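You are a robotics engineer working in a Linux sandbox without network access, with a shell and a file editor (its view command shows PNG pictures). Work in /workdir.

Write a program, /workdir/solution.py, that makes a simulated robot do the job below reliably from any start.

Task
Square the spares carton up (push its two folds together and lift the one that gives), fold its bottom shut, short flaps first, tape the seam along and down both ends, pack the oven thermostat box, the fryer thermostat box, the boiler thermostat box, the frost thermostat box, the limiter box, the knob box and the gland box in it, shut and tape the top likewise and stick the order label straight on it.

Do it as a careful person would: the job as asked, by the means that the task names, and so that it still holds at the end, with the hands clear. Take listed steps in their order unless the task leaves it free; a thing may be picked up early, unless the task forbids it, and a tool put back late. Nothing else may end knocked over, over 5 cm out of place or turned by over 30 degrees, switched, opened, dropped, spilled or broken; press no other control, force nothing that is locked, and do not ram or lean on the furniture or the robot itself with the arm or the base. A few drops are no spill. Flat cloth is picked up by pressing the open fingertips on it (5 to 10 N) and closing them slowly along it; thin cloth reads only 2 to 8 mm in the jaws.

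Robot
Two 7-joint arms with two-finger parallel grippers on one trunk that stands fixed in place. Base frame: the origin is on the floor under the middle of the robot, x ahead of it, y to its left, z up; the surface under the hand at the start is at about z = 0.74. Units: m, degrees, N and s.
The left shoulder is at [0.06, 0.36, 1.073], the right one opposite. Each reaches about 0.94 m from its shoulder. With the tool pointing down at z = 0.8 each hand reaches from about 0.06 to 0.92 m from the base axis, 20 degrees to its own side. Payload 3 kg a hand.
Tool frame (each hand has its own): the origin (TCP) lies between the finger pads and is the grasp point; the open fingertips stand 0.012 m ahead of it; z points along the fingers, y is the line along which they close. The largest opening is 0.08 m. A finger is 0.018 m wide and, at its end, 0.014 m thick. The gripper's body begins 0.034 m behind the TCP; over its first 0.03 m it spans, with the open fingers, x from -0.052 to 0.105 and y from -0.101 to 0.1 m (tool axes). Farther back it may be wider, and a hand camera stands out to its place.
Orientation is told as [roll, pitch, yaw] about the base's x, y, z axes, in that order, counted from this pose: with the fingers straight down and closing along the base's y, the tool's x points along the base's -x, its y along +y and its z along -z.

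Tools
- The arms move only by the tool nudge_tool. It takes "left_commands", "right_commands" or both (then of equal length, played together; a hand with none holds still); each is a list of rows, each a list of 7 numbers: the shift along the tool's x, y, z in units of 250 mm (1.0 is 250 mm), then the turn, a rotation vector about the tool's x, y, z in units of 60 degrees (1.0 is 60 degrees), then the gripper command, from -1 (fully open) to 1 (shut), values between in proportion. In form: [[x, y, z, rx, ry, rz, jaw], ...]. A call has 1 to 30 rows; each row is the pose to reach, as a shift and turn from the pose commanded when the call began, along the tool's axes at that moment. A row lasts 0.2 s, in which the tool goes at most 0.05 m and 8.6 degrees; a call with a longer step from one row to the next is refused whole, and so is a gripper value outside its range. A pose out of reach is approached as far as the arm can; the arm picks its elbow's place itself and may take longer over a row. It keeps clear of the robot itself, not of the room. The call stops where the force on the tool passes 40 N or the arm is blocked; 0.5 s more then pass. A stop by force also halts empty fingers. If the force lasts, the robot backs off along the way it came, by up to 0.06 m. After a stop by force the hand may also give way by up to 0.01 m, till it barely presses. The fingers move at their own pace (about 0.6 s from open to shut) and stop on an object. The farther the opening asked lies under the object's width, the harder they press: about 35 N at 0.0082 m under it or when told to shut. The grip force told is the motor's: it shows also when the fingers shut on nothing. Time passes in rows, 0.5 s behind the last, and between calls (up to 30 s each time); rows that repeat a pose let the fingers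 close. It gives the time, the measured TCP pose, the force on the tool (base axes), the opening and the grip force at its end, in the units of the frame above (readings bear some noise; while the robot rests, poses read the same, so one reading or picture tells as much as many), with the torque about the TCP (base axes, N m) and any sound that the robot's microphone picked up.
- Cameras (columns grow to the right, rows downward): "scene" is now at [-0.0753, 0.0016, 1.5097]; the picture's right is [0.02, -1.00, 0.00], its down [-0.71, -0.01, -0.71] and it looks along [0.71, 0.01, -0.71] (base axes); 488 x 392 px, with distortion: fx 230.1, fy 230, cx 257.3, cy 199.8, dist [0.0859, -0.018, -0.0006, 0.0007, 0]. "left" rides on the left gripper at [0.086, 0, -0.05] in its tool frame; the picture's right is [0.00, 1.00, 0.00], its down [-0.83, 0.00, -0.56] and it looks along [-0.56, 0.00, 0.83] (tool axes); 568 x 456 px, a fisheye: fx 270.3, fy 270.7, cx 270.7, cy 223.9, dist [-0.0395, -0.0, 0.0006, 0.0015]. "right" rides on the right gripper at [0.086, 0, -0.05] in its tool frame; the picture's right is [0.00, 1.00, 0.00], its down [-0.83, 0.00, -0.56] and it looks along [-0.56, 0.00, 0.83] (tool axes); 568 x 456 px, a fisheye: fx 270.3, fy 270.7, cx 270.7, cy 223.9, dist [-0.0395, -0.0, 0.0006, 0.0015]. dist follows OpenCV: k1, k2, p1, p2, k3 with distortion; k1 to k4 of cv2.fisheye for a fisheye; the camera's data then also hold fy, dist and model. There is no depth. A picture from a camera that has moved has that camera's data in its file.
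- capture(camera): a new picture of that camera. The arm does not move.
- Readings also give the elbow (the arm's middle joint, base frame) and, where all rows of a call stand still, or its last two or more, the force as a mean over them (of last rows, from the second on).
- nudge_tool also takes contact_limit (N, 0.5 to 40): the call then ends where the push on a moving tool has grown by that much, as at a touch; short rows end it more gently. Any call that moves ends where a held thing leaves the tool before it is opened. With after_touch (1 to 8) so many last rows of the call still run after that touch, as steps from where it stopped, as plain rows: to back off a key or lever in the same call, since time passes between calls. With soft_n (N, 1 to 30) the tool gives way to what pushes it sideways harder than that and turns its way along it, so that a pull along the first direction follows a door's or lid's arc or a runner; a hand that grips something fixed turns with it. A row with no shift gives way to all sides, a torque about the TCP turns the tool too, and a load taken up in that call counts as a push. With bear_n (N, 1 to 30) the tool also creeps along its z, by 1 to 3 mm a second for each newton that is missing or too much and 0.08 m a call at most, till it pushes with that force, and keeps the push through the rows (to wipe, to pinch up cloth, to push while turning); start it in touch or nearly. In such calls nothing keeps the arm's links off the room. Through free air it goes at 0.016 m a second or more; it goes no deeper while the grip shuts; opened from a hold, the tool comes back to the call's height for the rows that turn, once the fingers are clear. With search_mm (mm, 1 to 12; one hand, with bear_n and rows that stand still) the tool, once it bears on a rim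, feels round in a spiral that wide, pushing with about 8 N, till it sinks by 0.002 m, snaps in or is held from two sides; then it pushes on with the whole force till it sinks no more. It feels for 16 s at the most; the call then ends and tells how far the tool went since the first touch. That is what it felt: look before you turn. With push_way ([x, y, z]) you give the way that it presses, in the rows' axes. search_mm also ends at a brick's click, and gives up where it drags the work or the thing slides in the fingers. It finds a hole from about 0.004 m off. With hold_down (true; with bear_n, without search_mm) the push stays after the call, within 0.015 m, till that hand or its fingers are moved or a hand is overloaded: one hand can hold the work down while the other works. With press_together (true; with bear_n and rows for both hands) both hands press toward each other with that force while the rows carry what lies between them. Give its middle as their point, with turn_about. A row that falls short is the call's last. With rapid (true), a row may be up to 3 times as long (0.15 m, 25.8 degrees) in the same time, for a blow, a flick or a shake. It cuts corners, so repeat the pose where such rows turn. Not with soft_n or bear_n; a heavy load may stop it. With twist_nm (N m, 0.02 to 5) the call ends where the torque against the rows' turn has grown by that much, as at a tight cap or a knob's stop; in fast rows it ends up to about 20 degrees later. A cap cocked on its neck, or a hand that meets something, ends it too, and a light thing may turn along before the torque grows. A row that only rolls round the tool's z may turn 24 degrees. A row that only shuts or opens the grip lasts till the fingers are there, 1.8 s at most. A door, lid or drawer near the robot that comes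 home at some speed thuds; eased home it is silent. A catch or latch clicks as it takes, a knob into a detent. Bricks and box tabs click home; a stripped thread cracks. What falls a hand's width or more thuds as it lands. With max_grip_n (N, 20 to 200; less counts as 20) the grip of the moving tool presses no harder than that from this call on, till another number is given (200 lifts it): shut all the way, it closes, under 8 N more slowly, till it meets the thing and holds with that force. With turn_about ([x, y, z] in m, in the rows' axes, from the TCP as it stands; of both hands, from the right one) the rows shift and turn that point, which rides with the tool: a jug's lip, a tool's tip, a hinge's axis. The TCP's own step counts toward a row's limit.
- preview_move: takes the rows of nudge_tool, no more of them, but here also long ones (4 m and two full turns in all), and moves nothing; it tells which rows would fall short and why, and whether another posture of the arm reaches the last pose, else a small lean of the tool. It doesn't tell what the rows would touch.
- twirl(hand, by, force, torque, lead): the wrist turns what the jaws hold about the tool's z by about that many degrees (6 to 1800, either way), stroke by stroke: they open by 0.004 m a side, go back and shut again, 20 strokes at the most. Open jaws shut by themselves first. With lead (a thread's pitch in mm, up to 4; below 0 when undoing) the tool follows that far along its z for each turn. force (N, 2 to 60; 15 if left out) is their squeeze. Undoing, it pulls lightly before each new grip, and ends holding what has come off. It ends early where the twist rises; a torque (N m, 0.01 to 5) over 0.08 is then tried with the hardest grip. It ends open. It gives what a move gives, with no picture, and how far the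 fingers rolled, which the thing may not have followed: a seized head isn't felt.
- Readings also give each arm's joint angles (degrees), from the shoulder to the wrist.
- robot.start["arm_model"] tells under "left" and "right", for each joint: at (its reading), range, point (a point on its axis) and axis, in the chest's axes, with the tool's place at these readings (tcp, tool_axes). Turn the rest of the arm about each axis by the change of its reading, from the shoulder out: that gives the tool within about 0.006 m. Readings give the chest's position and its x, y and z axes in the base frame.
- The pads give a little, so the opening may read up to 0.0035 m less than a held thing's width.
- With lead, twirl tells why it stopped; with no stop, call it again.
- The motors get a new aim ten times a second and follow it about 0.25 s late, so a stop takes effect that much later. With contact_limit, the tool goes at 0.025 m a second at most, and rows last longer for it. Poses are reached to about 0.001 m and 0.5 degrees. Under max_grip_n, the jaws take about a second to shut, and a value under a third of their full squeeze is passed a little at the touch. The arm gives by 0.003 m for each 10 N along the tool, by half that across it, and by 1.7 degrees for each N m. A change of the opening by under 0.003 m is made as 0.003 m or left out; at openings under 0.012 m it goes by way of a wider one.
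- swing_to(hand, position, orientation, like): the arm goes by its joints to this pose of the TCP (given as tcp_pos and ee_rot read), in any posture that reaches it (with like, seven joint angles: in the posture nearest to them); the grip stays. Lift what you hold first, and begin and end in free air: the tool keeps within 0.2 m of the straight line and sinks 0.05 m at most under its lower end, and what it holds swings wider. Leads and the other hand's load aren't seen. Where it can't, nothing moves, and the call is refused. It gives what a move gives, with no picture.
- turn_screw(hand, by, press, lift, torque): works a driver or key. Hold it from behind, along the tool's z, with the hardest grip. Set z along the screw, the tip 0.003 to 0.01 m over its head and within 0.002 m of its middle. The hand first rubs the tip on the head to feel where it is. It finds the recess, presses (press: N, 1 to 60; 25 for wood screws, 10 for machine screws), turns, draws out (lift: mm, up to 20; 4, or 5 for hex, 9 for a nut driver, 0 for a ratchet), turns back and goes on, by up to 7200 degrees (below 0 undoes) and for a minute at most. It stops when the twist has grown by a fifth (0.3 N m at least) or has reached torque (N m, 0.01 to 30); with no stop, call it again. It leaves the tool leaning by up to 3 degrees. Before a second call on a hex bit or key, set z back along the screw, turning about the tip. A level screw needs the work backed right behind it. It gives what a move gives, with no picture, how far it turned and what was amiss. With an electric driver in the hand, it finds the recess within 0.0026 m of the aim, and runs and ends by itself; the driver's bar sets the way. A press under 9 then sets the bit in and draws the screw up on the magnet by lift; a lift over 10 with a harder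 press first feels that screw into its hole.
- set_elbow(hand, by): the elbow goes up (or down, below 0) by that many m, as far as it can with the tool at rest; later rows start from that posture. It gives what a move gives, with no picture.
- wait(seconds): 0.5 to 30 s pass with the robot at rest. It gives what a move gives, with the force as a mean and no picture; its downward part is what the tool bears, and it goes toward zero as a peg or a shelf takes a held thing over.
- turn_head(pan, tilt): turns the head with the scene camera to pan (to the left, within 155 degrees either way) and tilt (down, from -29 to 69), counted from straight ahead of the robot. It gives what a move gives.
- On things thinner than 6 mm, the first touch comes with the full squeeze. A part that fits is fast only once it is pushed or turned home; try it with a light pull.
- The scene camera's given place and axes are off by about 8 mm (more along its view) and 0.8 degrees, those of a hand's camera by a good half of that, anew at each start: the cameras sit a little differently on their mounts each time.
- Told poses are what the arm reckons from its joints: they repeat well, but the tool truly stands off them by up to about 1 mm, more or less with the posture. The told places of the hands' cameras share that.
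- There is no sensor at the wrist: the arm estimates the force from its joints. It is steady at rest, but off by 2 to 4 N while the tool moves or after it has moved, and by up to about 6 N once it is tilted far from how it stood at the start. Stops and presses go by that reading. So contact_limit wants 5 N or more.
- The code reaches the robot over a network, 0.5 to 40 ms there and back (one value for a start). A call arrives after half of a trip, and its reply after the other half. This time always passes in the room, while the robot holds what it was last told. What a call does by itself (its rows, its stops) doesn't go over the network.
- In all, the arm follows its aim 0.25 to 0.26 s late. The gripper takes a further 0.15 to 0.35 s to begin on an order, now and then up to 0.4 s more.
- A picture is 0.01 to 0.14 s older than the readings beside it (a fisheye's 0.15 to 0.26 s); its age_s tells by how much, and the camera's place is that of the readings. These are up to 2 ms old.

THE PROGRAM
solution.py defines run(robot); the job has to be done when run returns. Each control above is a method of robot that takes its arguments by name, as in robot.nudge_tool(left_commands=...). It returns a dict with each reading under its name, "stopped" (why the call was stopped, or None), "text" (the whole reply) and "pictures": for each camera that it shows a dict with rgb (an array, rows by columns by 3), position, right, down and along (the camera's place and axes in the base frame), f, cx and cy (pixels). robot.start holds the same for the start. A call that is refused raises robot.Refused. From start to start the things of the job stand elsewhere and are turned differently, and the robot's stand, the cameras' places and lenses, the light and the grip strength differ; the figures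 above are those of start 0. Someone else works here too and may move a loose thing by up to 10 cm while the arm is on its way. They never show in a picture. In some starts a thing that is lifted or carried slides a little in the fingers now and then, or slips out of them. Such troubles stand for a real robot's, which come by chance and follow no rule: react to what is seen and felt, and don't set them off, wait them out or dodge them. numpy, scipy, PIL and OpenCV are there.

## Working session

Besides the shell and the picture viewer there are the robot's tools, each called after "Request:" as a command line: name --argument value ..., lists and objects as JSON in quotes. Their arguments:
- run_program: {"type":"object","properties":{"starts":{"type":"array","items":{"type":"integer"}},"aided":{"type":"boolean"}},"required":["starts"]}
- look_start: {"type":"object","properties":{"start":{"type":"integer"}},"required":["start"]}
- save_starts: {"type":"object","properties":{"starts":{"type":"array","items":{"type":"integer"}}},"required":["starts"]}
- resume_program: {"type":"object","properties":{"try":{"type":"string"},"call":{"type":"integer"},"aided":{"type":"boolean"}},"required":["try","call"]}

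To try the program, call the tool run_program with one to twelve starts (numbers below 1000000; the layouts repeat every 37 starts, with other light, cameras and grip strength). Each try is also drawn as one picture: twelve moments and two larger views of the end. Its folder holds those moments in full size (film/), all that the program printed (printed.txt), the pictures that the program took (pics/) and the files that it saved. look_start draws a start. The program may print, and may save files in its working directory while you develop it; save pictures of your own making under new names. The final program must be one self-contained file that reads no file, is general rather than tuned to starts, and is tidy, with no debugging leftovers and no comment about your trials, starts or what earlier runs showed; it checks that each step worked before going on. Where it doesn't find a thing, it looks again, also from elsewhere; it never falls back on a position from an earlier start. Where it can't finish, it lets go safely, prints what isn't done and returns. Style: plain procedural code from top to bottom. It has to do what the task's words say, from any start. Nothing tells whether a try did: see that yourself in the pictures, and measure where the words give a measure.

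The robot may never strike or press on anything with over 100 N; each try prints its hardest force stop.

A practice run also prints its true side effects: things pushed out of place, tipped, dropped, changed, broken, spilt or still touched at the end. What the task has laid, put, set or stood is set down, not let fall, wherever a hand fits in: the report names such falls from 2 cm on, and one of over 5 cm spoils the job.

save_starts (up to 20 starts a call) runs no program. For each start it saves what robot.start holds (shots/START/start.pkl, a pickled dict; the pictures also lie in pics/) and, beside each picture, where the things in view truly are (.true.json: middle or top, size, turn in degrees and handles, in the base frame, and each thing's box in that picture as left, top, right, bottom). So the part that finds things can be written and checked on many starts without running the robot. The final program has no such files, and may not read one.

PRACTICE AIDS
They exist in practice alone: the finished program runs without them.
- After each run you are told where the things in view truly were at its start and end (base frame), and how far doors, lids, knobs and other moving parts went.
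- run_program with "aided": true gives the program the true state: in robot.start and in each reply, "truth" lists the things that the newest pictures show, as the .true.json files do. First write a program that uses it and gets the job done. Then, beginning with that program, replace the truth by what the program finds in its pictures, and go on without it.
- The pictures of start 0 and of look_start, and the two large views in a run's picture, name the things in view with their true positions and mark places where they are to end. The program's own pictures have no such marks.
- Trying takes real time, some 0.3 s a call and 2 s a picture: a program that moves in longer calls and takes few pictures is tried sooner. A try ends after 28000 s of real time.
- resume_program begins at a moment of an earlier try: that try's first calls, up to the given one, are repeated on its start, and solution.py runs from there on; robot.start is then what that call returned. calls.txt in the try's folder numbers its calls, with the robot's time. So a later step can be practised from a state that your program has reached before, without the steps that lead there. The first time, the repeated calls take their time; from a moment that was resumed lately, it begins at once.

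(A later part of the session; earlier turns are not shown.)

```bash
cd /workdir; python3 dev/lp.py 0.6 4 1:5 b; python3 dev/lp.py 1.6 5 s2: s:190,100,350,260; python3 -c "
import cv2,numpy as np
a=cv2.imread('view/a.png');b=cv2.imread('view/b.png');w=max(a.shape[1],b.shape[1])
f=lambda i:cv2.copyMakeBorder(i,0,0,0,w-i.shape[1],0)
cv2.imwrite('view/a.png',np.vstack([f(b),f(a)]))"
```

```text
/workdir/runs/058_start26/ 4 (274, 1364, 3)Traceback (most recent call last):
  File "/workdir/dev/lp.py", line 21, in <module>
    H=max(i.shape[0] for i in ims);W=max(i.shape[1] for i in ims)
ValueError: max() iterable argument is empty
```

View /workdir/view/a.png

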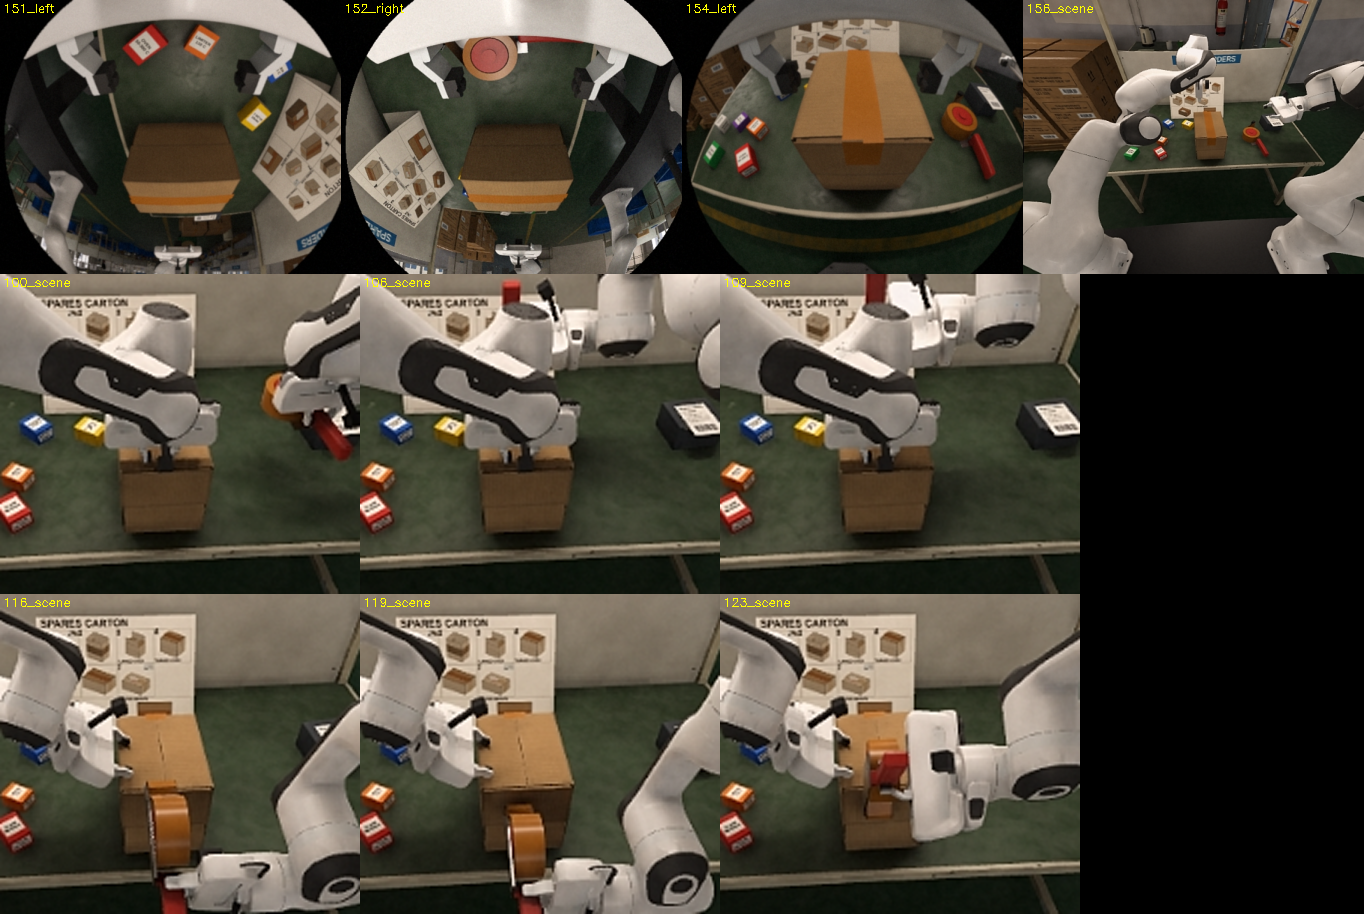

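```bash
cd /workdir/dev; ls -la; cat mk.sh; cat core.py
```

```text
total 224
drwxr-xr-x 2 agent agent  4096 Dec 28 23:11 .
drwxr-xr-x 8 agent agent  4096 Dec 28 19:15 ..
-rw-r--r-- 1 agent agent  2893 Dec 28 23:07 aid.py
-rw-r--r-- 1 agent agent  7836 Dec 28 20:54 base.py
-rw-r--r-- 1 agent agent  2091 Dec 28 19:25 cam.py
-rw-r--r-- 1 agent agent  8225 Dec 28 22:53 core.py
-rw-r--r-- 1 agent agent  1189 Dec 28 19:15 e1.py
-rw-r--r-- 1 agent agent  1267 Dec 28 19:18 e2.py
-rw-r--r-- 1 agent agent   556 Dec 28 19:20 e3.py
-rw-r--r-- 1 agent agent   762 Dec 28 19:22 e4.py
-rw-r--r-- 1 agent agent  1227 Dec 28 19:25 e5.py
-rw-r--r-- 1 agent agent   970 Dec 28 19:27 e6.py
-rw-r--r-- 1 agent agent  1593 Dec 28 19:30 e7.py
-rw-r--r-- 1 agent agent  1471 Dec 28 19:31 e8.py
-rw-r--r-- 1 agent agent  1561 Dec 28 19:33 e9.py
-rw-r--r-- 1 agent agent   879 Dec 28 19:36 g1.py
-rw-r--r-- 1 agent agent  1581 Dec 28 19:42 g2.py
-rw-r--r-- 1 agent agent   482 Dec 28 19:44 g3.py
-rw-r--r-- 1 agent agent   757 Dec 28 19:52 g4.py
-rw-r--r-- 1 agent agent   269 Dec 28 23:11 gofl.py
-rw-r--r-- 1 agent agent  1017 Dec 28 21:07 gunlib.py
-rw-r--r-- 1 agent agent 14857 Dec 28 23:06 job.py
-rw-r--r-- 1 agent agent   909 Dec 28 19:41 k1.py
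-rw-r--r-- 1 agent agent  1107 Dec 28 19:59 k2.py
-rw-r--r-- 1 agent agent   928 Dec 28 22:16 k3.py
-rw-r--r-- 1 agent agent   447 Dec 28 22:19 k4.py
-rw-r--r-- 1 agent agent  1485 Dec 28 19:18 kin.py
-rw-r--r-- 1 agent agent  1532 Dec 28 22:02 l1.py
-rw-r--r-- 1 agent agent  1525 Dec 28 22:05 l2.py
-rw-r--r-- 1 agent agent  1676 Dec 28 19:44 lp.py
-rw-r--r-- 1 agent agent  1018 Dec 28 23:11 m2.py
-rw-r--r-- 1 agent agent  1687 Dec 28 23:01 main.py
-rwxr-xr-x 1 agent agent    55 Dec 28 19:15 mk.sh
-rw-r--r-- 1 agent agent   934 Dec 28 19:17 mont.py
-rw-r--r-- 1 agent agent  1162 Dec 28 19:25 off.py
-rw-r--r-- 1 agent agent   667 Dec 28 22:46 offl.py
-rwxr-xr-x 1 agent agent   241 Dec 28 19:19 pr.sh
-rw-r--r-- 1 agent agent  1983 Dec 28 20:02 s1.py
-rw-r--r-- 1 agent agent  2663 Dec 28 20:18 s2.py
-rw-r--r-- 1 agent agent   796 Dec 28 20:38 s3.py
-rw-r--r-- 1 agent agent  1621 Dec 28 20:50 s4.py
-rw-r--r-- 1 agent agent  2600 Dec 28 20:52 s5.py
-rw-r--r-- 1 agent agent  1802 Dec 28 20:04 sq.py
-rw-r--r-- 1 agent agent  1069 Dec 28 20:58 t1.py
-rw-r--r-- 1 agent agent  1234 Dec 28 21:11 t2.py
-rw-r--r-- 1 agent agent  1707 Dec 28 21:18 t3.py
-rw-r--r-- 1 agent agent  1039 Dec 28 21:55 t4.py
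-rw-r--r-- 1 agent agent   865 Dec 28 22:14 v1.py
#!/bin/bash
cd /workdir/dev; cat "$@" > ../solution.py
import cv2
import numpy as np
from scipy.optimize import least_squares
from scipy.spatial.transform import Rotation as Rot

X, Y, Z = np.eye(3)
DOWN = np.diag([-1.0, 1.0, -1.0])  # tool axes with the fingers down, closing along y
SIDE = {'left': 1, 'right': -1}
TABLE = 0.74


class Trouble(Exception):
    """A step did not work and cannot be put right."""


class S:
    """What the robot last told and was last told."""
    robot = reply = None
    aim, jaw, heard = {}, {}, ''


# ---------------------------------------------------------------- geometry

def A(*v):
    return np.array(v, float)


def unit(v):
    return np.asarray(v, float) / np.linalg.norm(v)


def sin(deg):
    return np.sin(np.radians(deg))


def cos(deg):
    return np.cos(np.radians(deg))


def way(azimuth):
    return A(cos(azimuth), sin(azimuth), 0)


def azimuth(v):
    return np.degrees(np.arctan2(v[1], v[0]))


def near(angle, ref, period=360):
    """The equivalent of angle that lies nearest to ref."""
    return ref + (angle - ref + period / 2) % period - period / 2


def rot(axis, deg):
    return Rot.from_rotvec(unit(axis) * np.radians(deg)).as_matrix()


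def at(p, z):
    return A(p[0], p[1], z)


def upright(yaw):
    """Tool axes with the fingers straight down; the camera looks toward this azimuth."""
    return rot(Z, yaw) @ DOWN


def leaning(inward, lean):
    """Tool axes with the fingers lean degrees from straight down toward inward, camera on top."""
    z, x = inward * sin(lean) - Z * cos(lean), inward * cos(lean) + Z * sin(lean)
    return np.column_stack([x, np.cross(z, x), z])


def touching(point, R, across=0.009, along=0.0):
    """The pose that puts an edge or corner of the fingertips on point."""
    return point - R @ A(across, along, 0.012), R


def split(R):
    """Tilt (a rotation vector) and twist (degrees) of a hand."""
    axis = np.cross(-Z, R[:, 2])
    size = np.linalg.norm(axis)
    tilt = axis / size * np.arctan2(size, -R[2, 2]) if size > 1e-9 else np.zeros(3)
    return tilt, azimuth((Rot.from_rotvec(-tilt).as_matrix() @ R @ DOWN)[:, 0])


# ---------------------------------------------------------------- arms

def pose(hand):
    turn = Rot.from_euler('xyz', S.reply[hand + '_ee_rot'], degrees=True).as_matrix()
    return A(*S.reply[hand + '_tcp_pos']), turn @ DOWN


def lag(hand):
    """How far the tool is held back from where it was sent."""
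    return S.aim[hand][0] - pose(hand)[0]


def opening(hand):
    return S.reply[hand + '_opening']


def begin(robot):
    S.robot, S.reply = robot, robot.start
    for hand in SIDE:
        S.aim[hand], S.jaw[hand] = pose(hand), opening(hand)


def play(paths, jaws=None, **options):
    """Run a list of poses (and an opening, or a list of them) per hand. True if they ran to their end."""
    count = len(next(iter(paths.values())))
    widths = {hand: np.broadcast_to((jaws or {}).get(hand, S.jaw[hand]), count) for hand in paths}
    wide = any(Rot.from_matrix(S.aim[hand][1].T @ R).magnitude() > 2.6 for hand in paths for _, R in paths[hand])
    size = 20 if wide else 30
    for first in range(0, count, size):
        part, rows = slice(first, first + size), {}
        for hand, path in paths.items():
            p0, R0 = S.aim[hand]
            rows[hand + '_commands'] = [
                [*(R0.T @ (p - p0) / 0.25).tolist(), *(Rot.from_matrix(R0.T @ R).as_rotvec(degrees=True) / 60).tolist(),
                 float(np.clip(1 - width / 0.04, -1, 1))] for (p, R), width in zip(path[part], widths[hand][part])]
            S.jaw[hand] = widths[hand][part][-1]
        S.reply = S.robot.nudge_tool(**rows, **options)
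        lines = S.reply['text'].split('\n')
        S.heard += ''.join(line for line in lines if line.startswith('heard'))
        cut_short = S.reply['stopped'] or 'hand out of reach' in S.reply['text']
        for hand, path in paths.items():
            S.aim[hand] = pose(hand) if cut_short else path[part][-1]
        if cut_short:
            print('   !!', S.reply['stopped'], [l[:200] for l in lines if ' hand out' in l])  #DEV
            raise Trouble('stopped')  #DEV
            return False
    return True


def go(step=0.04, turn=8, jaws=None, hold=0, options=None, **targets):
    """Move one or both hands through a pose or a list of poses, by step m and turn degrees a row."""
    targets = {hand: t if isinstance(t, list) else [t] for hand, t in targets.items()}
    paths = {hand: [S.aim[hand]] for hand in targets}
    for leg in zip(*targets.values()):
        legs, rows = {}, 1
        for hand, (p1, R1) in zip(targets, leg):
            p0, R0 = paths[hand][-1]
            (t0, w0), (t1, w1) = split(R0), split(R1)
            w0, w1 = near(w0, -20 * SIDE[hand]), near(w1, -20 * SIDE[hand])
            legs[hand] = np.r_[p0, t0, w0], np.r_[p1, t1, w1]
            rows = max(rows, np.linalg.norm(p1 - p0) / step, (np.degrees(np.linalg.norm(t1 - t0)) + abs(w1 - w0)) / turn)
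        for hand, (a, b) in legs.items():
            for v in np.linspace(a, b, int(np.ceil(rows - 1e-6)) + 1)[1:]:
                paths[hand].append((v[:3], Rot.from_rotvec(v[3:6]).as_matrix() @ upright(v[6])))
    return play({hand: path[1:] + path[-1:] * hold for hand, path in paths.items()}, jaws, **(options or {}))


def both(poses, jaw=None, **how):
    """Move both hands through poses(hand)."""
    return go(left=poses('left'), right=poses('right'), jaws=None if jaw is None else dict.fromkeys(SIDE, jaw), **how)


def shifted(hand, by):
    return S.aim[hand][0] + by, S.aim[hand][1]


def shift(hand, by, **how):
    return go(**{hand: shifted(hand, by)}, **how)


def grip(hand, width, rows=3, **options):
    return play({hand: [S.aim[hand]] * rows}, {hand: width}, **options)


def need(fact, otherwise):
    if not fact:
        raise Trouble(otherwise)


def reach(hand, joints):
    """The tool's pose at these joint angles."""
    model = S.robot.start['arm_model'][hand]
    turns = Rot.from_rotvec(np.radians(joints - A(*model['at']))[:, None] * np.array(model['axis'])).as_matrix()
    R, p = np.eye(3), np.zeros(3)
    for turn, point in zip(turns, np.array(model['point'])):
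        R, p = R @ turn, p + R @ (point - turn @ point)
    return R @ model['tcp'] + p + S.robot.start['chest position'], R @ np.array(model['tool_axes']).T


def posture(hand, p, R):
    """Joint angles for a pose with the elbow up and clear of the joints' ends, or None."""
    low, high = np.array(S.robot.start['arm_model'][hand]['range']).T
    side, (tilt, twist) = SIDE[hand], split(R)
    bearing = -side * azimuth(p - A(0.06, side * 0.36, 0))
    guess = A(bearing, 25, 0, 110, -side * np.degrees(tilt[0]), 55, bearing + side * near(twist, -side * 55))

    def error(q):
        p1, R1 = reach(hand, q)
        cramped = np.maximum(0, 20 - np.minimum(q - low, high - q))
        return np.r_[1000 * (p - p1), 300 * Rot.from_matrix(R @ R1.T).as_rotvec(), 0.01 * q[2], 0.03 * cramped]

    found = least_squares(error, np.clip(guess, low + 4, high - 4), bounds=(low + 3, high - 3), max_nfev=40)
    return found.x if np.linalg.norm(found.fun[:6]) < 1 else None


def settle(hand):
    """Bring the arm back to its usual posture if its elbow has wandered."""
    p, R = S.aim[hand]
    joints = posture(hand, p, R)
    if joints is not None and np.abs(joints - S.reply[hand + '_joint angles']).max() > 35:
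        print('   settle', hand, np.round(S.reply[hand + '_joint angles']), np.round(joints))  #DEV
        S.reply = S.robot.swing_to(hand=hand, position=p.tolist(), like=joints.tolist(),
                                   orientation=Rot.from_matrix(R @ DOWN).as_euler('xyz', degrees=True).tolist())
        S.aim[hand] = pose(hand) if S.reply['stopped'] else (p, R)


def elbows_up(*hands):
    """Leaning a hand swings its elbow out until forearm and hand line up; this brings it back with the tool at rest."""
    for hand in hands or SIDE:
        if abs(S.reply[hand + '_joint angles'][2]) > 25:
            S.reply = S.robot.set_elbow(hand=hand, by=0.3)
            print('   elbow', hand, S.reply['stopped'], qq(), mm(lag(hand)))  #DEV


def picture(camera):
    reply = S.robot.capture(camera=camera)
    record(camera, reply)  #DEV
    return reply['pictures'][camera]
```

```bash
cd /workdir/dev; cat job.py; cat aid.py; cat main.py; cat m2.py
```

```text
# ---------------------------------------------------------------- the carton

LONG, WIDE, CARD, FLAP = 0.120, 0.085, 0.004, 0.085  # half the inside length and width; thickness; length of a flap
BOTTOM_UP, TOP_UP = 0.929, 0.847  # height of the shut upper face, either way up


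def inward(hand, line=Y):
    """The direction along line that leads from this hand's side to the middle."""
    return -SIDE[hand] * line * np.sign(line[1])


def stand_back(spot):
    """Both hands rise and go to the sides of the spot, looking at it."""
    def path(hand):
        p, R = S.aim[hand]
        rest = at(spot, 1.0) - 0.33 * inward(hand)
        high = max(p[2], 1.0)
        return [(at(p, high), R), (at(rest, high), leaning(inward(hand), 78)), (rest, leaning(inward(hand), 78))]
    both(path, jaw=0.08)
    for hand in SIDE:
        settle(hand)


def clasp(axis, most):
    """Close both hands in along the axis until they press firmly on what is between them."""
    for _ in range(int(most / 0.002)):
        if sum(lag(hand) @ inward(hand, axis) for hand in SIDE) > 0.008:
            return True
        both(lambda hand: shifted(hand, 0.002 * inward(hand, axis)), hold=1)
    return False


def carry(legs, step=0.012, turn=4):
    """Move both hands as one body; a leg is the place of their middle and their turn from now."""
    middle = (S.aim['left'][0] + S.aim['right'][0]) / 2
    return both(lambda hand: [(p + T @ (S.aim[hand][0] - middle), T @ S.aim[hand][1]) for p, T in legs], step=step, turn=turn)


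def half_span(opened):
    """Half the distance between the two folds of a tube that is opened by this angle."""
    return np.sqrt(LONG ** 2 + WIDE ** 2 + 2 * LONG * WIDE * cos(opened))


def square_up(middle, yaw, spot):
    """Push the folds together, lift the right one, open the tube to its stop and stand it bottom up."""
    u = way(yaw)
    middle = middle - 0.018 * np.cross(Z, u)
    corner = at(middle, TABLE + CARD + 0.0005) + (LONG - WIDE) * u

    def edge(hand, point, lean):
        return touching(point, leaning(SIDE[hand] * u, lean) @ rot(Z, 180), -0.009)

    def lying(opened, rocked, push, leans, up=0.0):
        folds = {'left': corner + 2 * LONG * (Z * sin(rocked) - u * cos(rocked)),
                 'right': corner + 2 * WIDE * (u * cos(opened - rocked) + Z * sin(opened - rocked)) - 0.003 * Z}
        squeeze = push * unit(folds['right'] - folds['left'])
        return {hand: edge(hand, folds[hand] + SIDE[hand] * squeeze + up * Z, lean) for hand, lean in zip(SIDE, leans)}

    def hanging(opened, leans):
        height = TABLE + 0.02 + 2 * LONG * WIDE * sin(opened) / half_span(opened)
        return {hand: edge(hand, at(middle, height) - SIDE[hand] * half_span(opened) * u, lean) for hand, lean in zip(SIDE, leans)}

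    def at_folds(push, up):
        return lying(2, 0, push, (9, 6.5), up).get

    both(at_folds(-0.015, 0.12), jaw=0.03)
    for hand in SIDE:
        settle(hand)
    both(at_folds(-0.008, 0.015), step=0.02)
    both(at_folds(-0.008, 0), step=0.004, hold=1)
    st('low')  #DEV
    both(at_folds(0.01, 0), step=0.004, hold=1)
    st('push')  #DEV
    stages = [lying(8, 0, 0.01, (9, 8)), lying(20, 0, 0.008, (9, 11)), lying(30, 3, 0.004, (11, 11)), lying(40, 10, 0.003, (15, 11)),
              lying(50, 17, 0.002, (22, 15)), hanging(62, (30, 22)), hanging(76, (38, 30)), hanging(90, (45, 38)),
              hanging(105, (52, 46)), hanging(120, (58, 53)), hanging(135, (64, 60))]
    for part in (stages[:4], stages[4:8], stages[8:]):
        both(lambda hand: [stage[hand] for stage in part], step=0.008, turn=4)
        st('open'); print(qq())  #DEV
        elbows_up()
    need(clasp(u, 0.02), 'the carton did not open between the hands')
    st('clasp')  #DEV
    held, over = (S.aim['left'][0] + S.aim['right'][0]) / 2, at(spot, 0.98) - 0.02 * X
    carry([(at(held, 0.95), np.eye(3)), (over, rot(Z, -90 - yaw))])
    carry([(over, rot(Y, roll)) for roll in (30, 60, 90)])
    st('rolled'); print(qq())  #DEV
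    rolled = dict(S.aim)
    squeeze = half_span(135) - ((rolled['left'][0] + rolled['left'][1] @ A(-0.009, 0, 0.012)) - (rolled['right'][0] + rolled['right'][1] @ A(-0.009, 0, 0.012)))[1] / 2

    def standing(hand, opened, seam, z, push):
        fold = LONG * way(seam) - WIDE * way(seam + opened - 180)
        R = rot(Z, (seam - 45) * (0.8 if hand == 'left' else -0.2)) @ rolled[hand][1]
        return touching(at(spot, z) + SIDE[hand] * (fold - push * unit(fold)), R, -0.009)

    both(lambda hand: [standing(hand, 135, seam, z, squeeze) for seam, z in ((45, 0.96), (56, 0.94), (68, 0.92))], step=0.01, turn=4)
    both(lambda hand: standing(hand, 135, 68, 0.897, squeeze), step=0.005)
    st('down'); print(squeeze)  #DEV
    both(lambda hand: [standing(hand, opened, seam, 0.897, 0) for opened, seam in ((125, 75), (112, 84), (100, 90), (75, 90))], step=0.008)
    st('eased', 't'); print(qq())  #DEV
    both(lambda hand: standing(hand, 65, 90, 0.897, -0.03), step=0.012)


def on_flap(hinge, inn, angle, radius):
    """A point on the outer face of a flap that is folded in by angle."""
    return hinge + radius * (inn * sin(angle) + Z * cos(angle)) + CARD * (Z * sin(angle) - inn * cos(angle))


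def crease_shorts(centre, yaw, top):
    """Fold both short flaps in with spread fingertips, which also squares the loose tube."""
    def fingers(hand, angle, back=0.0):
        inn = inward(hand, way(yaw))
        hinge = at(centre, top - 0.0065) - (LONG + back) * inn
        return touching(on_flap(hinge, inn, angle, 0.03), leaning(inn, 72), -0.009)

    both(lambda hand: fingers(hand, 0, 0.06), jaw=0.06)
    both(lambda hand: [fingers(hand, angle) for angle in (0, 20, 40, 60, 80, 105)], step=0.006, hold=1)
    st('creased', 'b')  #DEV
    both(lambda hand: [fingers(hand, 70), fingers(hand, 35), fingers(hand, 35, 0.06)], step=0.012)


def crease_long(centre, yaw, top, far, start):
    """One finger of each hand holds a short flap down while the other draws a long flap over it and presses it flat."""
    across = np.cross(inward('right', way(yaw)), Z) * (-1 if far else 1)

    def fingers(hand, deep, angle, roll, width, back=0.0, up=0.0):
        inn = inward(hand, way(yaw))
        R = rot(np.cross(Z, across), roll) @ leaning(inn, 72)
        hinge = at(centre, top - 0.0065 + up) - (LONG + back) * inn + (deep - WIDE) * across
        return touching(on_flap(hinge, inn, angle, 0.028), R, -0.009, -np.sign(R[2, 1]) * (width / 2 + 0.014))

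    both(lambda hand: fingers(hand, 0.072, start, 17, 0.08, 0.06), jaw=0.08)
    both(lambda hand: [fingers(hand, 0.072, angle, 17, 0.08) for angle in np.linspace(start, 108, 6)], step=0.006, hold=1)
    st('held', 'bt'[top < 0.9])  #DEV

    def curl(hands, keys, counts):
        rows = np.vstack([np.linspace(a, b, count + 1)[1:] for a, b, count in zip(keys, keys[1:], counts)])
        play({hand: [fingers(hand, *row) for row in rows] for hand in hands}, dict.fromkeys(hands, rows[:, 3]))
        st('curled', 'bt'[top < 0.9])  #DEV

    pinched, slid_out = (0.072, 96, 64, 0.016), (0.112, 108, 25, 0.045)
    curl(SIDE, [(0.072, 108, 17, 0.08), (0.072, 102, 56, 0.072), pinched], (9, 14))
    for hand in SIDE:
        curl([hand], [pinched, (0.074, 84, 60, 0.022), (0.09, 84, 44, 0.029), (0.112, 84, 25, 0.045), slid_out], (2, 3, 4, 3))
    curl(SIDE, [slid_out, (0.112, 100, 2, 0.045), (0.112, 100, 2, 0.045)], (6, 1))
    print(qq())  #DEV
    both(lambda hand: [fingers(hand, 0.112, 90, 2, 0.045, 0, 0.075), fingers(hand, 0.112, 90, 2, 0.045, 0.07, 0.075)], step=0.012)
    st('trapped', 'bt'[top < 0.9])  #DEV


def quarter_turn(centre, yaw, top, spot):
    """Two fingertips push the walls near opposite corners until the carton has turned left by a quarter."""
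    askew = near(yaw, 0, 90)
    deep, broad = (WIDE, LONG) if abs(sin(yaw)) > 0.7 else (LONG, WIDE)

    def finger(hand, share, gap=0.0, back=0.0):
        arm = rot(Z, askew + share * (90 - askew)) @ A(deep + CARD + gap, broad - 0.014 + back, 0)
        point = at(centre + share * (spot - centre) + SIDE[hand] * arm, top - 0.012)
        return touching(point, leaning(inward(hand, way(90 + askew * (1 - share))), 68), 0.009, 0.014)

    both(lambda hand: [finger(hand, 0, 0.012, 0.07), finger(hand, 0, 0.012)], jaw=0)
    both(lambda hand: [finger(hand, share) for share in np.linspace(0, 1, 19)], step=0.012, hold=1)
    both(lambda hand: finger(hand, 1, 0.06), step=0.02)
    st('turned', 'bt'[top < 0.9])  #DEV


def hold_shut(centre, yaw, top):
    """The left hand closes down on both long flaps, near the robot's end."""
    along = way(near(yaw, 0, 180))
    R = upright(azimuth(along))

    def tent(angle):
        return at(centre - 0.095 * along, top + 0.0095 + 0.072 * cos(angle) + CARD * sin(angle)), R

    angles = np.arange(45, 97, 3)
    gaps = np.minimum(0.08, 2 * (WIDE - 0.072 * sin(np.minimum(angles + 3, 90)) + CARD * cos(np.minimum(angles + 3, 90))))
    go(left=[(at(S.aim['left'][0], top + 0.14), S.aim['left'][1]), (tent(0)[0] + 0.04 * Z, R)], jaws={'left': 0.08})
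    settle('left')
    go(left=tent(42), step=0.012)
    play({'left': [tent(angle) for angle in angles]}, {'left': gaps})
    st('tent', 'bt'[top < 0.9])  #DEV


# ---------------------------------------------------------------- the tape gun

ROLLER, ROLLER_R = A(-0.182, -0.035, 0), 0.0125  # the roller's middle in the tool frame, and its radius


def take_gun(place, yaw):
    R = upright(yaw)
    go(right=[(at(S.aim['right'][0], 1.02), S.aim['right'][1]), (at(place, 1.0), R)], jaws={'right': 0.06})
    settle('right')
    go(right=(at(place, 0.81), R))
    go(right=(at(place, 0.769), R), step=0.012, hold=1)
    grip('right', 0, 4, max_grip_n=200)
    need(0.017 < opening('right') < 0.026, 'the tape gun was not in the jaws')
    go(right=(at(place, 0.95), R), step=0.02)


def put_gun_back(place, yaw):
    R = upright(yaw)
    go(right=[(at(S.aim['right'][0], 1.1) - 0.15 * Y, S.aim['right'][1]), (at(place, 1.0), R), (at(place, 0.79), R)])
    go(right=(at(place, 0.7695) - 0.002 * way(yaw), R), step=0.005, hold=1)
    grip('right', 0.06)
    shift('right', 0.2 * Z)


def tape(centre, yaw, top):
    """Run the gun up the far end, along the seam and down the near end, and cut the tape there."""
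    along = way(near(yaw, 0, 180))
    end, leftward = LONG + CARD, np.cross(Z, along)

    def gun(x, z, slope, sag=0.0):
        R = rot(leftward, -slope) @ np.column_stack([Z, along, leftward])
        return at(centre + x * along, top + z) - R @ ROLLER, R @ rot(Z, -sag)

    start = gun(end + 0.03, 0.09, 3)
    go(right=[(at(S.aim['right'][0], start[0][2]), upright(0)), (start[0] - 0.12 * leftward, start[1]), start])
    settle('right')
    print(qq())  #DEV
    go(right=gun(end + 0.03, -0.054, 3), step=0.02)
    go(right=gun(end + ROLLER_R - 0.02, -0.054, 3), step=0.003, hold=2)
    st('far'); print(opening('right'))  #DEV
    go(right=gun(end + ROLLER_R - 0.02, 0.0145, 3), step=0.005, hold=1)
    go(right=[gun(end - 0.01, 0.008, 10), gun(end - 0.07, 0.008, 10)], step=0.005, hold=1)
    st('begun', 'bt'[top < 0.9]); print(opening('right'))  #DEV

    R = leaning(-leftward, 58)
    press = touching(at(centre - 0.035 * along + 0.056 * leftward, top), R, -0.009)[0]
    shift('left', 0.04 * Z, step=0.01)
    go(left=[(at(centre - 0.115 * along + 0.17 * leftward, top + 0.1), S.aim['left'][1]), (press + 0.05 * Z, R)], jaws={'left': 0.08})
    go(left=(press - 0.0065 * Z, R), step=0.008, hold=1)

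    for x in (0.0, -0.06, 0.008 - end):
        go(right=gun(x, 0.008, 10), step=0.012, hold=1); st('top')  #DEV
    go(right=[gun(-end - 0.005, 0.0155, 10), gun(-end - 0.022, 0.0135, 10)], step=0.012); st('off')
    sag = 0
    for slope, z in ((50, 0.0095), (80, 0.005), (101, 0.0015)):
        go(right=gun(-end - 0.025, z, slope, sag), hold=1)
        sag = max(0, (opening('right') - 0.0218) / 0.0003)
        st('round'); print(opening('right'), sag)  #DEV
    touch = 0.006 - end - ROLLER_R
    go(right=[gun(-end - 0.025, -0.0065, 101, sag), gun(touch, -0.0065, 101, sag)], step=0.004, hold=1)
    go(right=gun(touch, -0.054, 101, sag), step=0.005, hold=1)
    st('near'); print(opening('right'))  #DEV
    S.heard = ''
    go(right=[gun(touch, -0.054, slope) for slope in (80, 60, 50, 42)] + [gun(touch - 0.002, -0.054, 36)], step=0.005, turn=4, hold=2)
    need('snap' in S.heard, 'the tape was not cut')
    go(right=gun(-end - 0.06, -0.054, 36), step=0.008)
    shift('left', 0.05 * Z, step=0.01)
    st('taped', 'bt'[top < 0.9])  #DEV


def flip(centre, yaw, spot):
    """Press the long walls between both hands and turn the carton over."""
    line = way(near(yaw, 0, 180) + 90)

    def hands(hand, middle, across, turned, half):
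        inn = inward(hand, across)
        dip = -20 * cos(turned)
        R = rot(across, turned - 180) @ leaning(inn, 90 - dip)
        return middle - (half + 0.012 * cos(dip) + 0.009 * abs(sin(dip))) * inn, R

    low, high = at(centre, 0.876), at(spot, 0.945)
    for hand in SIDE:
        print(posture(hand, *hands(hand, low, line, 0, 0.2)))  #DEV
    both(lambda hand: [hands(hand, at(centre, 1.0), line, 180, 0.25), hands(hand, at(centre, 1.0), line, 0, 0.25), hands(hand, low, line, 0, 0.17)], jaw=0.07)
    print(qq())  #DEV
    both(lambda hand: hands(hand, low, line, 0, WIDE + CARD + 0.008), step=0.02)
    both(lambda hand: hands(hand, low, line, 0, WIDE + CARD - 0.002), step=0.004, hold=1)
    need(clasp(line, 0.012), 'the carton was not between the hands')
    half = (S.aim['left'][0] - S.aim['right'][0]) @ line / 2 - 0.012 * cos(20) - 0.009 * sin(20)
    st('clasp'); print(half)  #DEV
    both(lambda hand: [hands(hand, at(centre, 0.945), line, 0, half), hands(hand, high, Y, 0, half)], step=0.012)
    both(lambda hand: [hands(hand, high, Y, turned, half) for turned in range(6, 181, 6)], step=0.012, hold=1)
    st('over'); print(qq())  #DEV
    both(lambda hand: hands(hand, at(spot, 0.81), Y, 180, half), step=0.012)
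    both(lambda hand: hands(hand, at(spot, 0.7945), Y, 180, half), step=0.004, hold=1)
    st('down')  #DEV
    both(lambda hand: hands(hand, at(spot, 0.7945), Y, 180, half + 0.02), step=0.004)
    both(lambda hand: hands(hand, at(spot, 0.85), Y, 180, half + 0.07), step=0.02)
    st('flipped', 't')  #DEV


def splay(centre, yaw):
    """Bend both long top flaps outward, so that they lead the hand in."""
    def fingers(hand, out, z):
        inn = inward(hand, way(yaw + 90))
        return at(centre - out * inn, z), upright(azimuth(inn))

    both(lambda hand: [fingers(hand, 0.2, 1.0), fingers(hand, 0.064, 0.98), fingers(hand, 0.064, 0.917)], jaw=0.06)
    both(lambda hand: fingers(hand, WIDE + 0.023, 0.917), step=0.006, hold=1)
    st('splayed', 't')  #DEV
    both(lambda hand: [fingers(hand, 0.075, 0.917), fingers(hand, 0.075, 0.98), fingers(hand, 0.2, 1.0)], step=0.02)
    st('splayed', 't')  #DEV

import pickle
LOG, TRUE, TAG = [], {}, ['']
def record(camera, reply):
    t = reply.get('truth') or []
    if isinstance(t, dict): t = t.get('things', t)
    TRUE.update({x['name']: x for x in t})
    LOG.append({'cam': camera, 'tag': TAG[0], 'pic': reply['pictures'][camera], 'truth': t, 'pose': {h: pose(h) for h in SIDE}, 'open': {h: opening(h) for h in SIDE}})
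def dump(): pickle.dump(LOG, open('log.pkl', 'wb'))
def mm(v): return '[' + ' '.join(f'{1000 * x:.0f}' for x in v) + ']'
def qq(): return 'qL' + str(np.round(S.reply['left_joint angles']).astype(int)).replace('  ', ' ') + ' qR' + str(np.round(S.reply['right_joint angles']).astype(int)).replace('  ', ' ')
def angles():
    a = {''.join(w[0] for w in n[14:].split()): t['now'] for n, t in TRUE.items() if n.startswith('spares carton') and 'now' in t}
    a['th'] = a.get('lw') or a.get('rw') or 180 - a.get('bw', 180)
    return a
def st(tag, which='', shoot=True):
    if shoot: TRUE.clear(); TAG[0] = tag; picture('scene')
    g = lambda v: '[' + ' '.join(f'{x:.0f}' for x in v) + ']'
    a = angles(); c = TRUE.get('spares carton inside', {}); f = TRUE.get('spares carton', {})
    print(tag, 'F', g(S.reply['left_ft_force']), g(S.reply['right_ft_force']), 'lag', mm(lag('left')), mm(lag('right')), f"th={a['th']:.0f}",
          ' '.join(f'{k}={a[k]:.0f}' for k in ([n + which + 'f' for n in 'lrfb'] if which else []) if k in a), mm(c.get('top', [])), c.get('yaw'), 'tilt', f.get('tilt'), S.heard.replace('heard: ', ' '))
    S.heard = ''
def true_flat():
    c = TRUE['spares carton inside']; u = way(c['yaw'])
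    return at(A(*c['top']) + 0.045 * np.cross(Z, u) + 0.085 * u, 0), c['yaw']
def true_carton():
    th = angles()['th'] or 90
    if 'spares carton inside' in TRUE:
        c = TRUE['spares carton inside']; up = 1 if c['top'][2] > 0.85 else -1; u = way(c['yaw']); n = up * np.cross(Z, u)
        return at(A(*c['top']) - 0.085 * n + 0.085 * (cos(th) * u + sin(th) * n), 0), c['yaw'], th
    c = TRUE['spares carton']; up = 1 if c['centre'][2] > 0.84 else -1; u = way(c['yaw']); n = up * np.cross(Z, u)
    return at(A(*c['centre']) + 0.002 * n + 0.085 * (cos(th) * u + sin(th) * n), 0), c['yaw'], th
def see_carton(top):
    TRUE.clear(); TAG[0] = 'look'; picture('scene')
    for cam in SIDE:
        if 'spares carton inside' not in TRUE and 'spares carton' not in TRUE: picture(cam)
    c, yaw, th = true_carton(); print('   carton', mm(c), yaw, th); return c, yaw
def see_gun():
    t = TRUE.get('red tape gun')
    if not t: picture('right'); t = TRUE['red tape gun']
    return at(A(*t['centre']) + rot(Z, t['yaw']) @ A(-0.042, -0.017, 0), 0), t['yaw']
class Count:
    def __init__(s, robot, n): s.r, s.n = robot, n
    def __getattr__(s, k):
        v = getattr(s.r, k)
        if k in ('start', 'Refused'): return v
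        def f(**a):
            out = v(**a); s.n += 1; return out
        return f

FROM, CALL, UNTIL = 'trap', 35, 'flip'
SPOT, GUN = A(0.63, -0.08, 0), None
def run(robot):
    global SPOT, GUN
    robot = Count(robot, CALL); begin(robot); on = [False]
    def stage(name):
        if name == FROM: on[0] = True
        if on[0]: print('==', name, 'call', robot.n, 't', S.reply['clock'])
        if name == UNTIL: on[0] = False
        return on[0]
    try:
        if stage('start'):
            go(left=(A(0.45, 0.45, 1.1), DOWN), right=(A(0.45, -0.45, 1.1), DOWN)); picture('scene')
            middle, yaw = true_flat(); SPOT = A(0.63, np.clip(middle[1] - 0.03, -0.08, 0.08), 0); GUN = see_gun(); print(SPOT, GUN)
            square_up(middle, yaw, SPOT); stand_back(SPOT)
        if stage('shorts'):
            crease_shorts(*see_carton(BOTTOM_UP), BOTTOM_UP); stand_back(SPOT)
        if stage('trap'):
            crease_long(*see_carton(BOTTOM_UP), BOTTOM_UP, False, 40); stand_back(SPOT)
            crease_long(*see_carton(BOTTOM_UP), BOTTOM_UP, True, 70); stand_back(SPOT)
        if stage('turn1'):
            quarter_turn(*see_carton(BOTTOM_UP), BOTTOM_UP, SPOT); stand_back(SPOT)
        if stage('tape1'):
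            c = see_carton(BOTTOM_UP); GUN = see_gun(); take_gun(*GUN); hold_shut(*c, BOTTOM_UP); tape(*c, BOTTOM_UP); put_gun_back(*GUN); stand_back(SPOT)
        if stage('flip'):
            flip(*see_carton(BOTTOM_UP), SPOT); stand_back(SPOT)
        if stage('splay'):
            splay(*see_carton(TOP_UP)); stand_back(SPOT)
        if stage('turn2'):
            quarter_turn(*see_carton(TOP_UP), TOP_UP, SPOT); stand_back(SPOT)
        stage('pack')
    except Trouble as e: print('TROUBLE', e, qq()); st('end', 'b')
    finally: dump()

def cam_at(pos, target, right):
    al = unit(target - pos); r = unit(right - al * (right @ al)); C = np.column_stack([r, np.cross(al, r), al])
    R = Rot.from_matrix(C @ np.array([[0, 1, 0], [-0.827, 0, -0.562], [-0.562, 0, 0.827]])).as_matrix()
    return pos - R @ A(0.086, 0, -0.05), R
def run(robot):
    robot = Count(robot, 120); begin(robot); SPOT = A(0.63, -0.08, 0)
    try:
        c, yaw = see_carton(BOTTOM_UP); picture('left'); picture('right')
        go(left=[(A(0.5, 0.2, 1.1), DOWN), (c + A(-0.14, 0, 1.03), DOWN)]); picture('left')
        go(left=[(c + A(0.1, 0.05, 1.06), upright(-90)), (c + A(0.16, 0.03, 1.01), upright(-170))]); picture('left')
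        stand_back(SPOT)
        flip(*see_carton(BOTTOM_UP), SPOT); stand_back(SPOT); print(robot.n)
        splay(*see_carton(TOP_UP)); stand_back(SPOT); print(robot.n)
        quarter_turn(*see_carton(TOP_UP), TOP_UP, SPOT); stand_back(SPOT); print(robot.n)
    except Trouble as e: print('TROUBLE', e, qq()); st('end', 'b')
    finally: dump()
```

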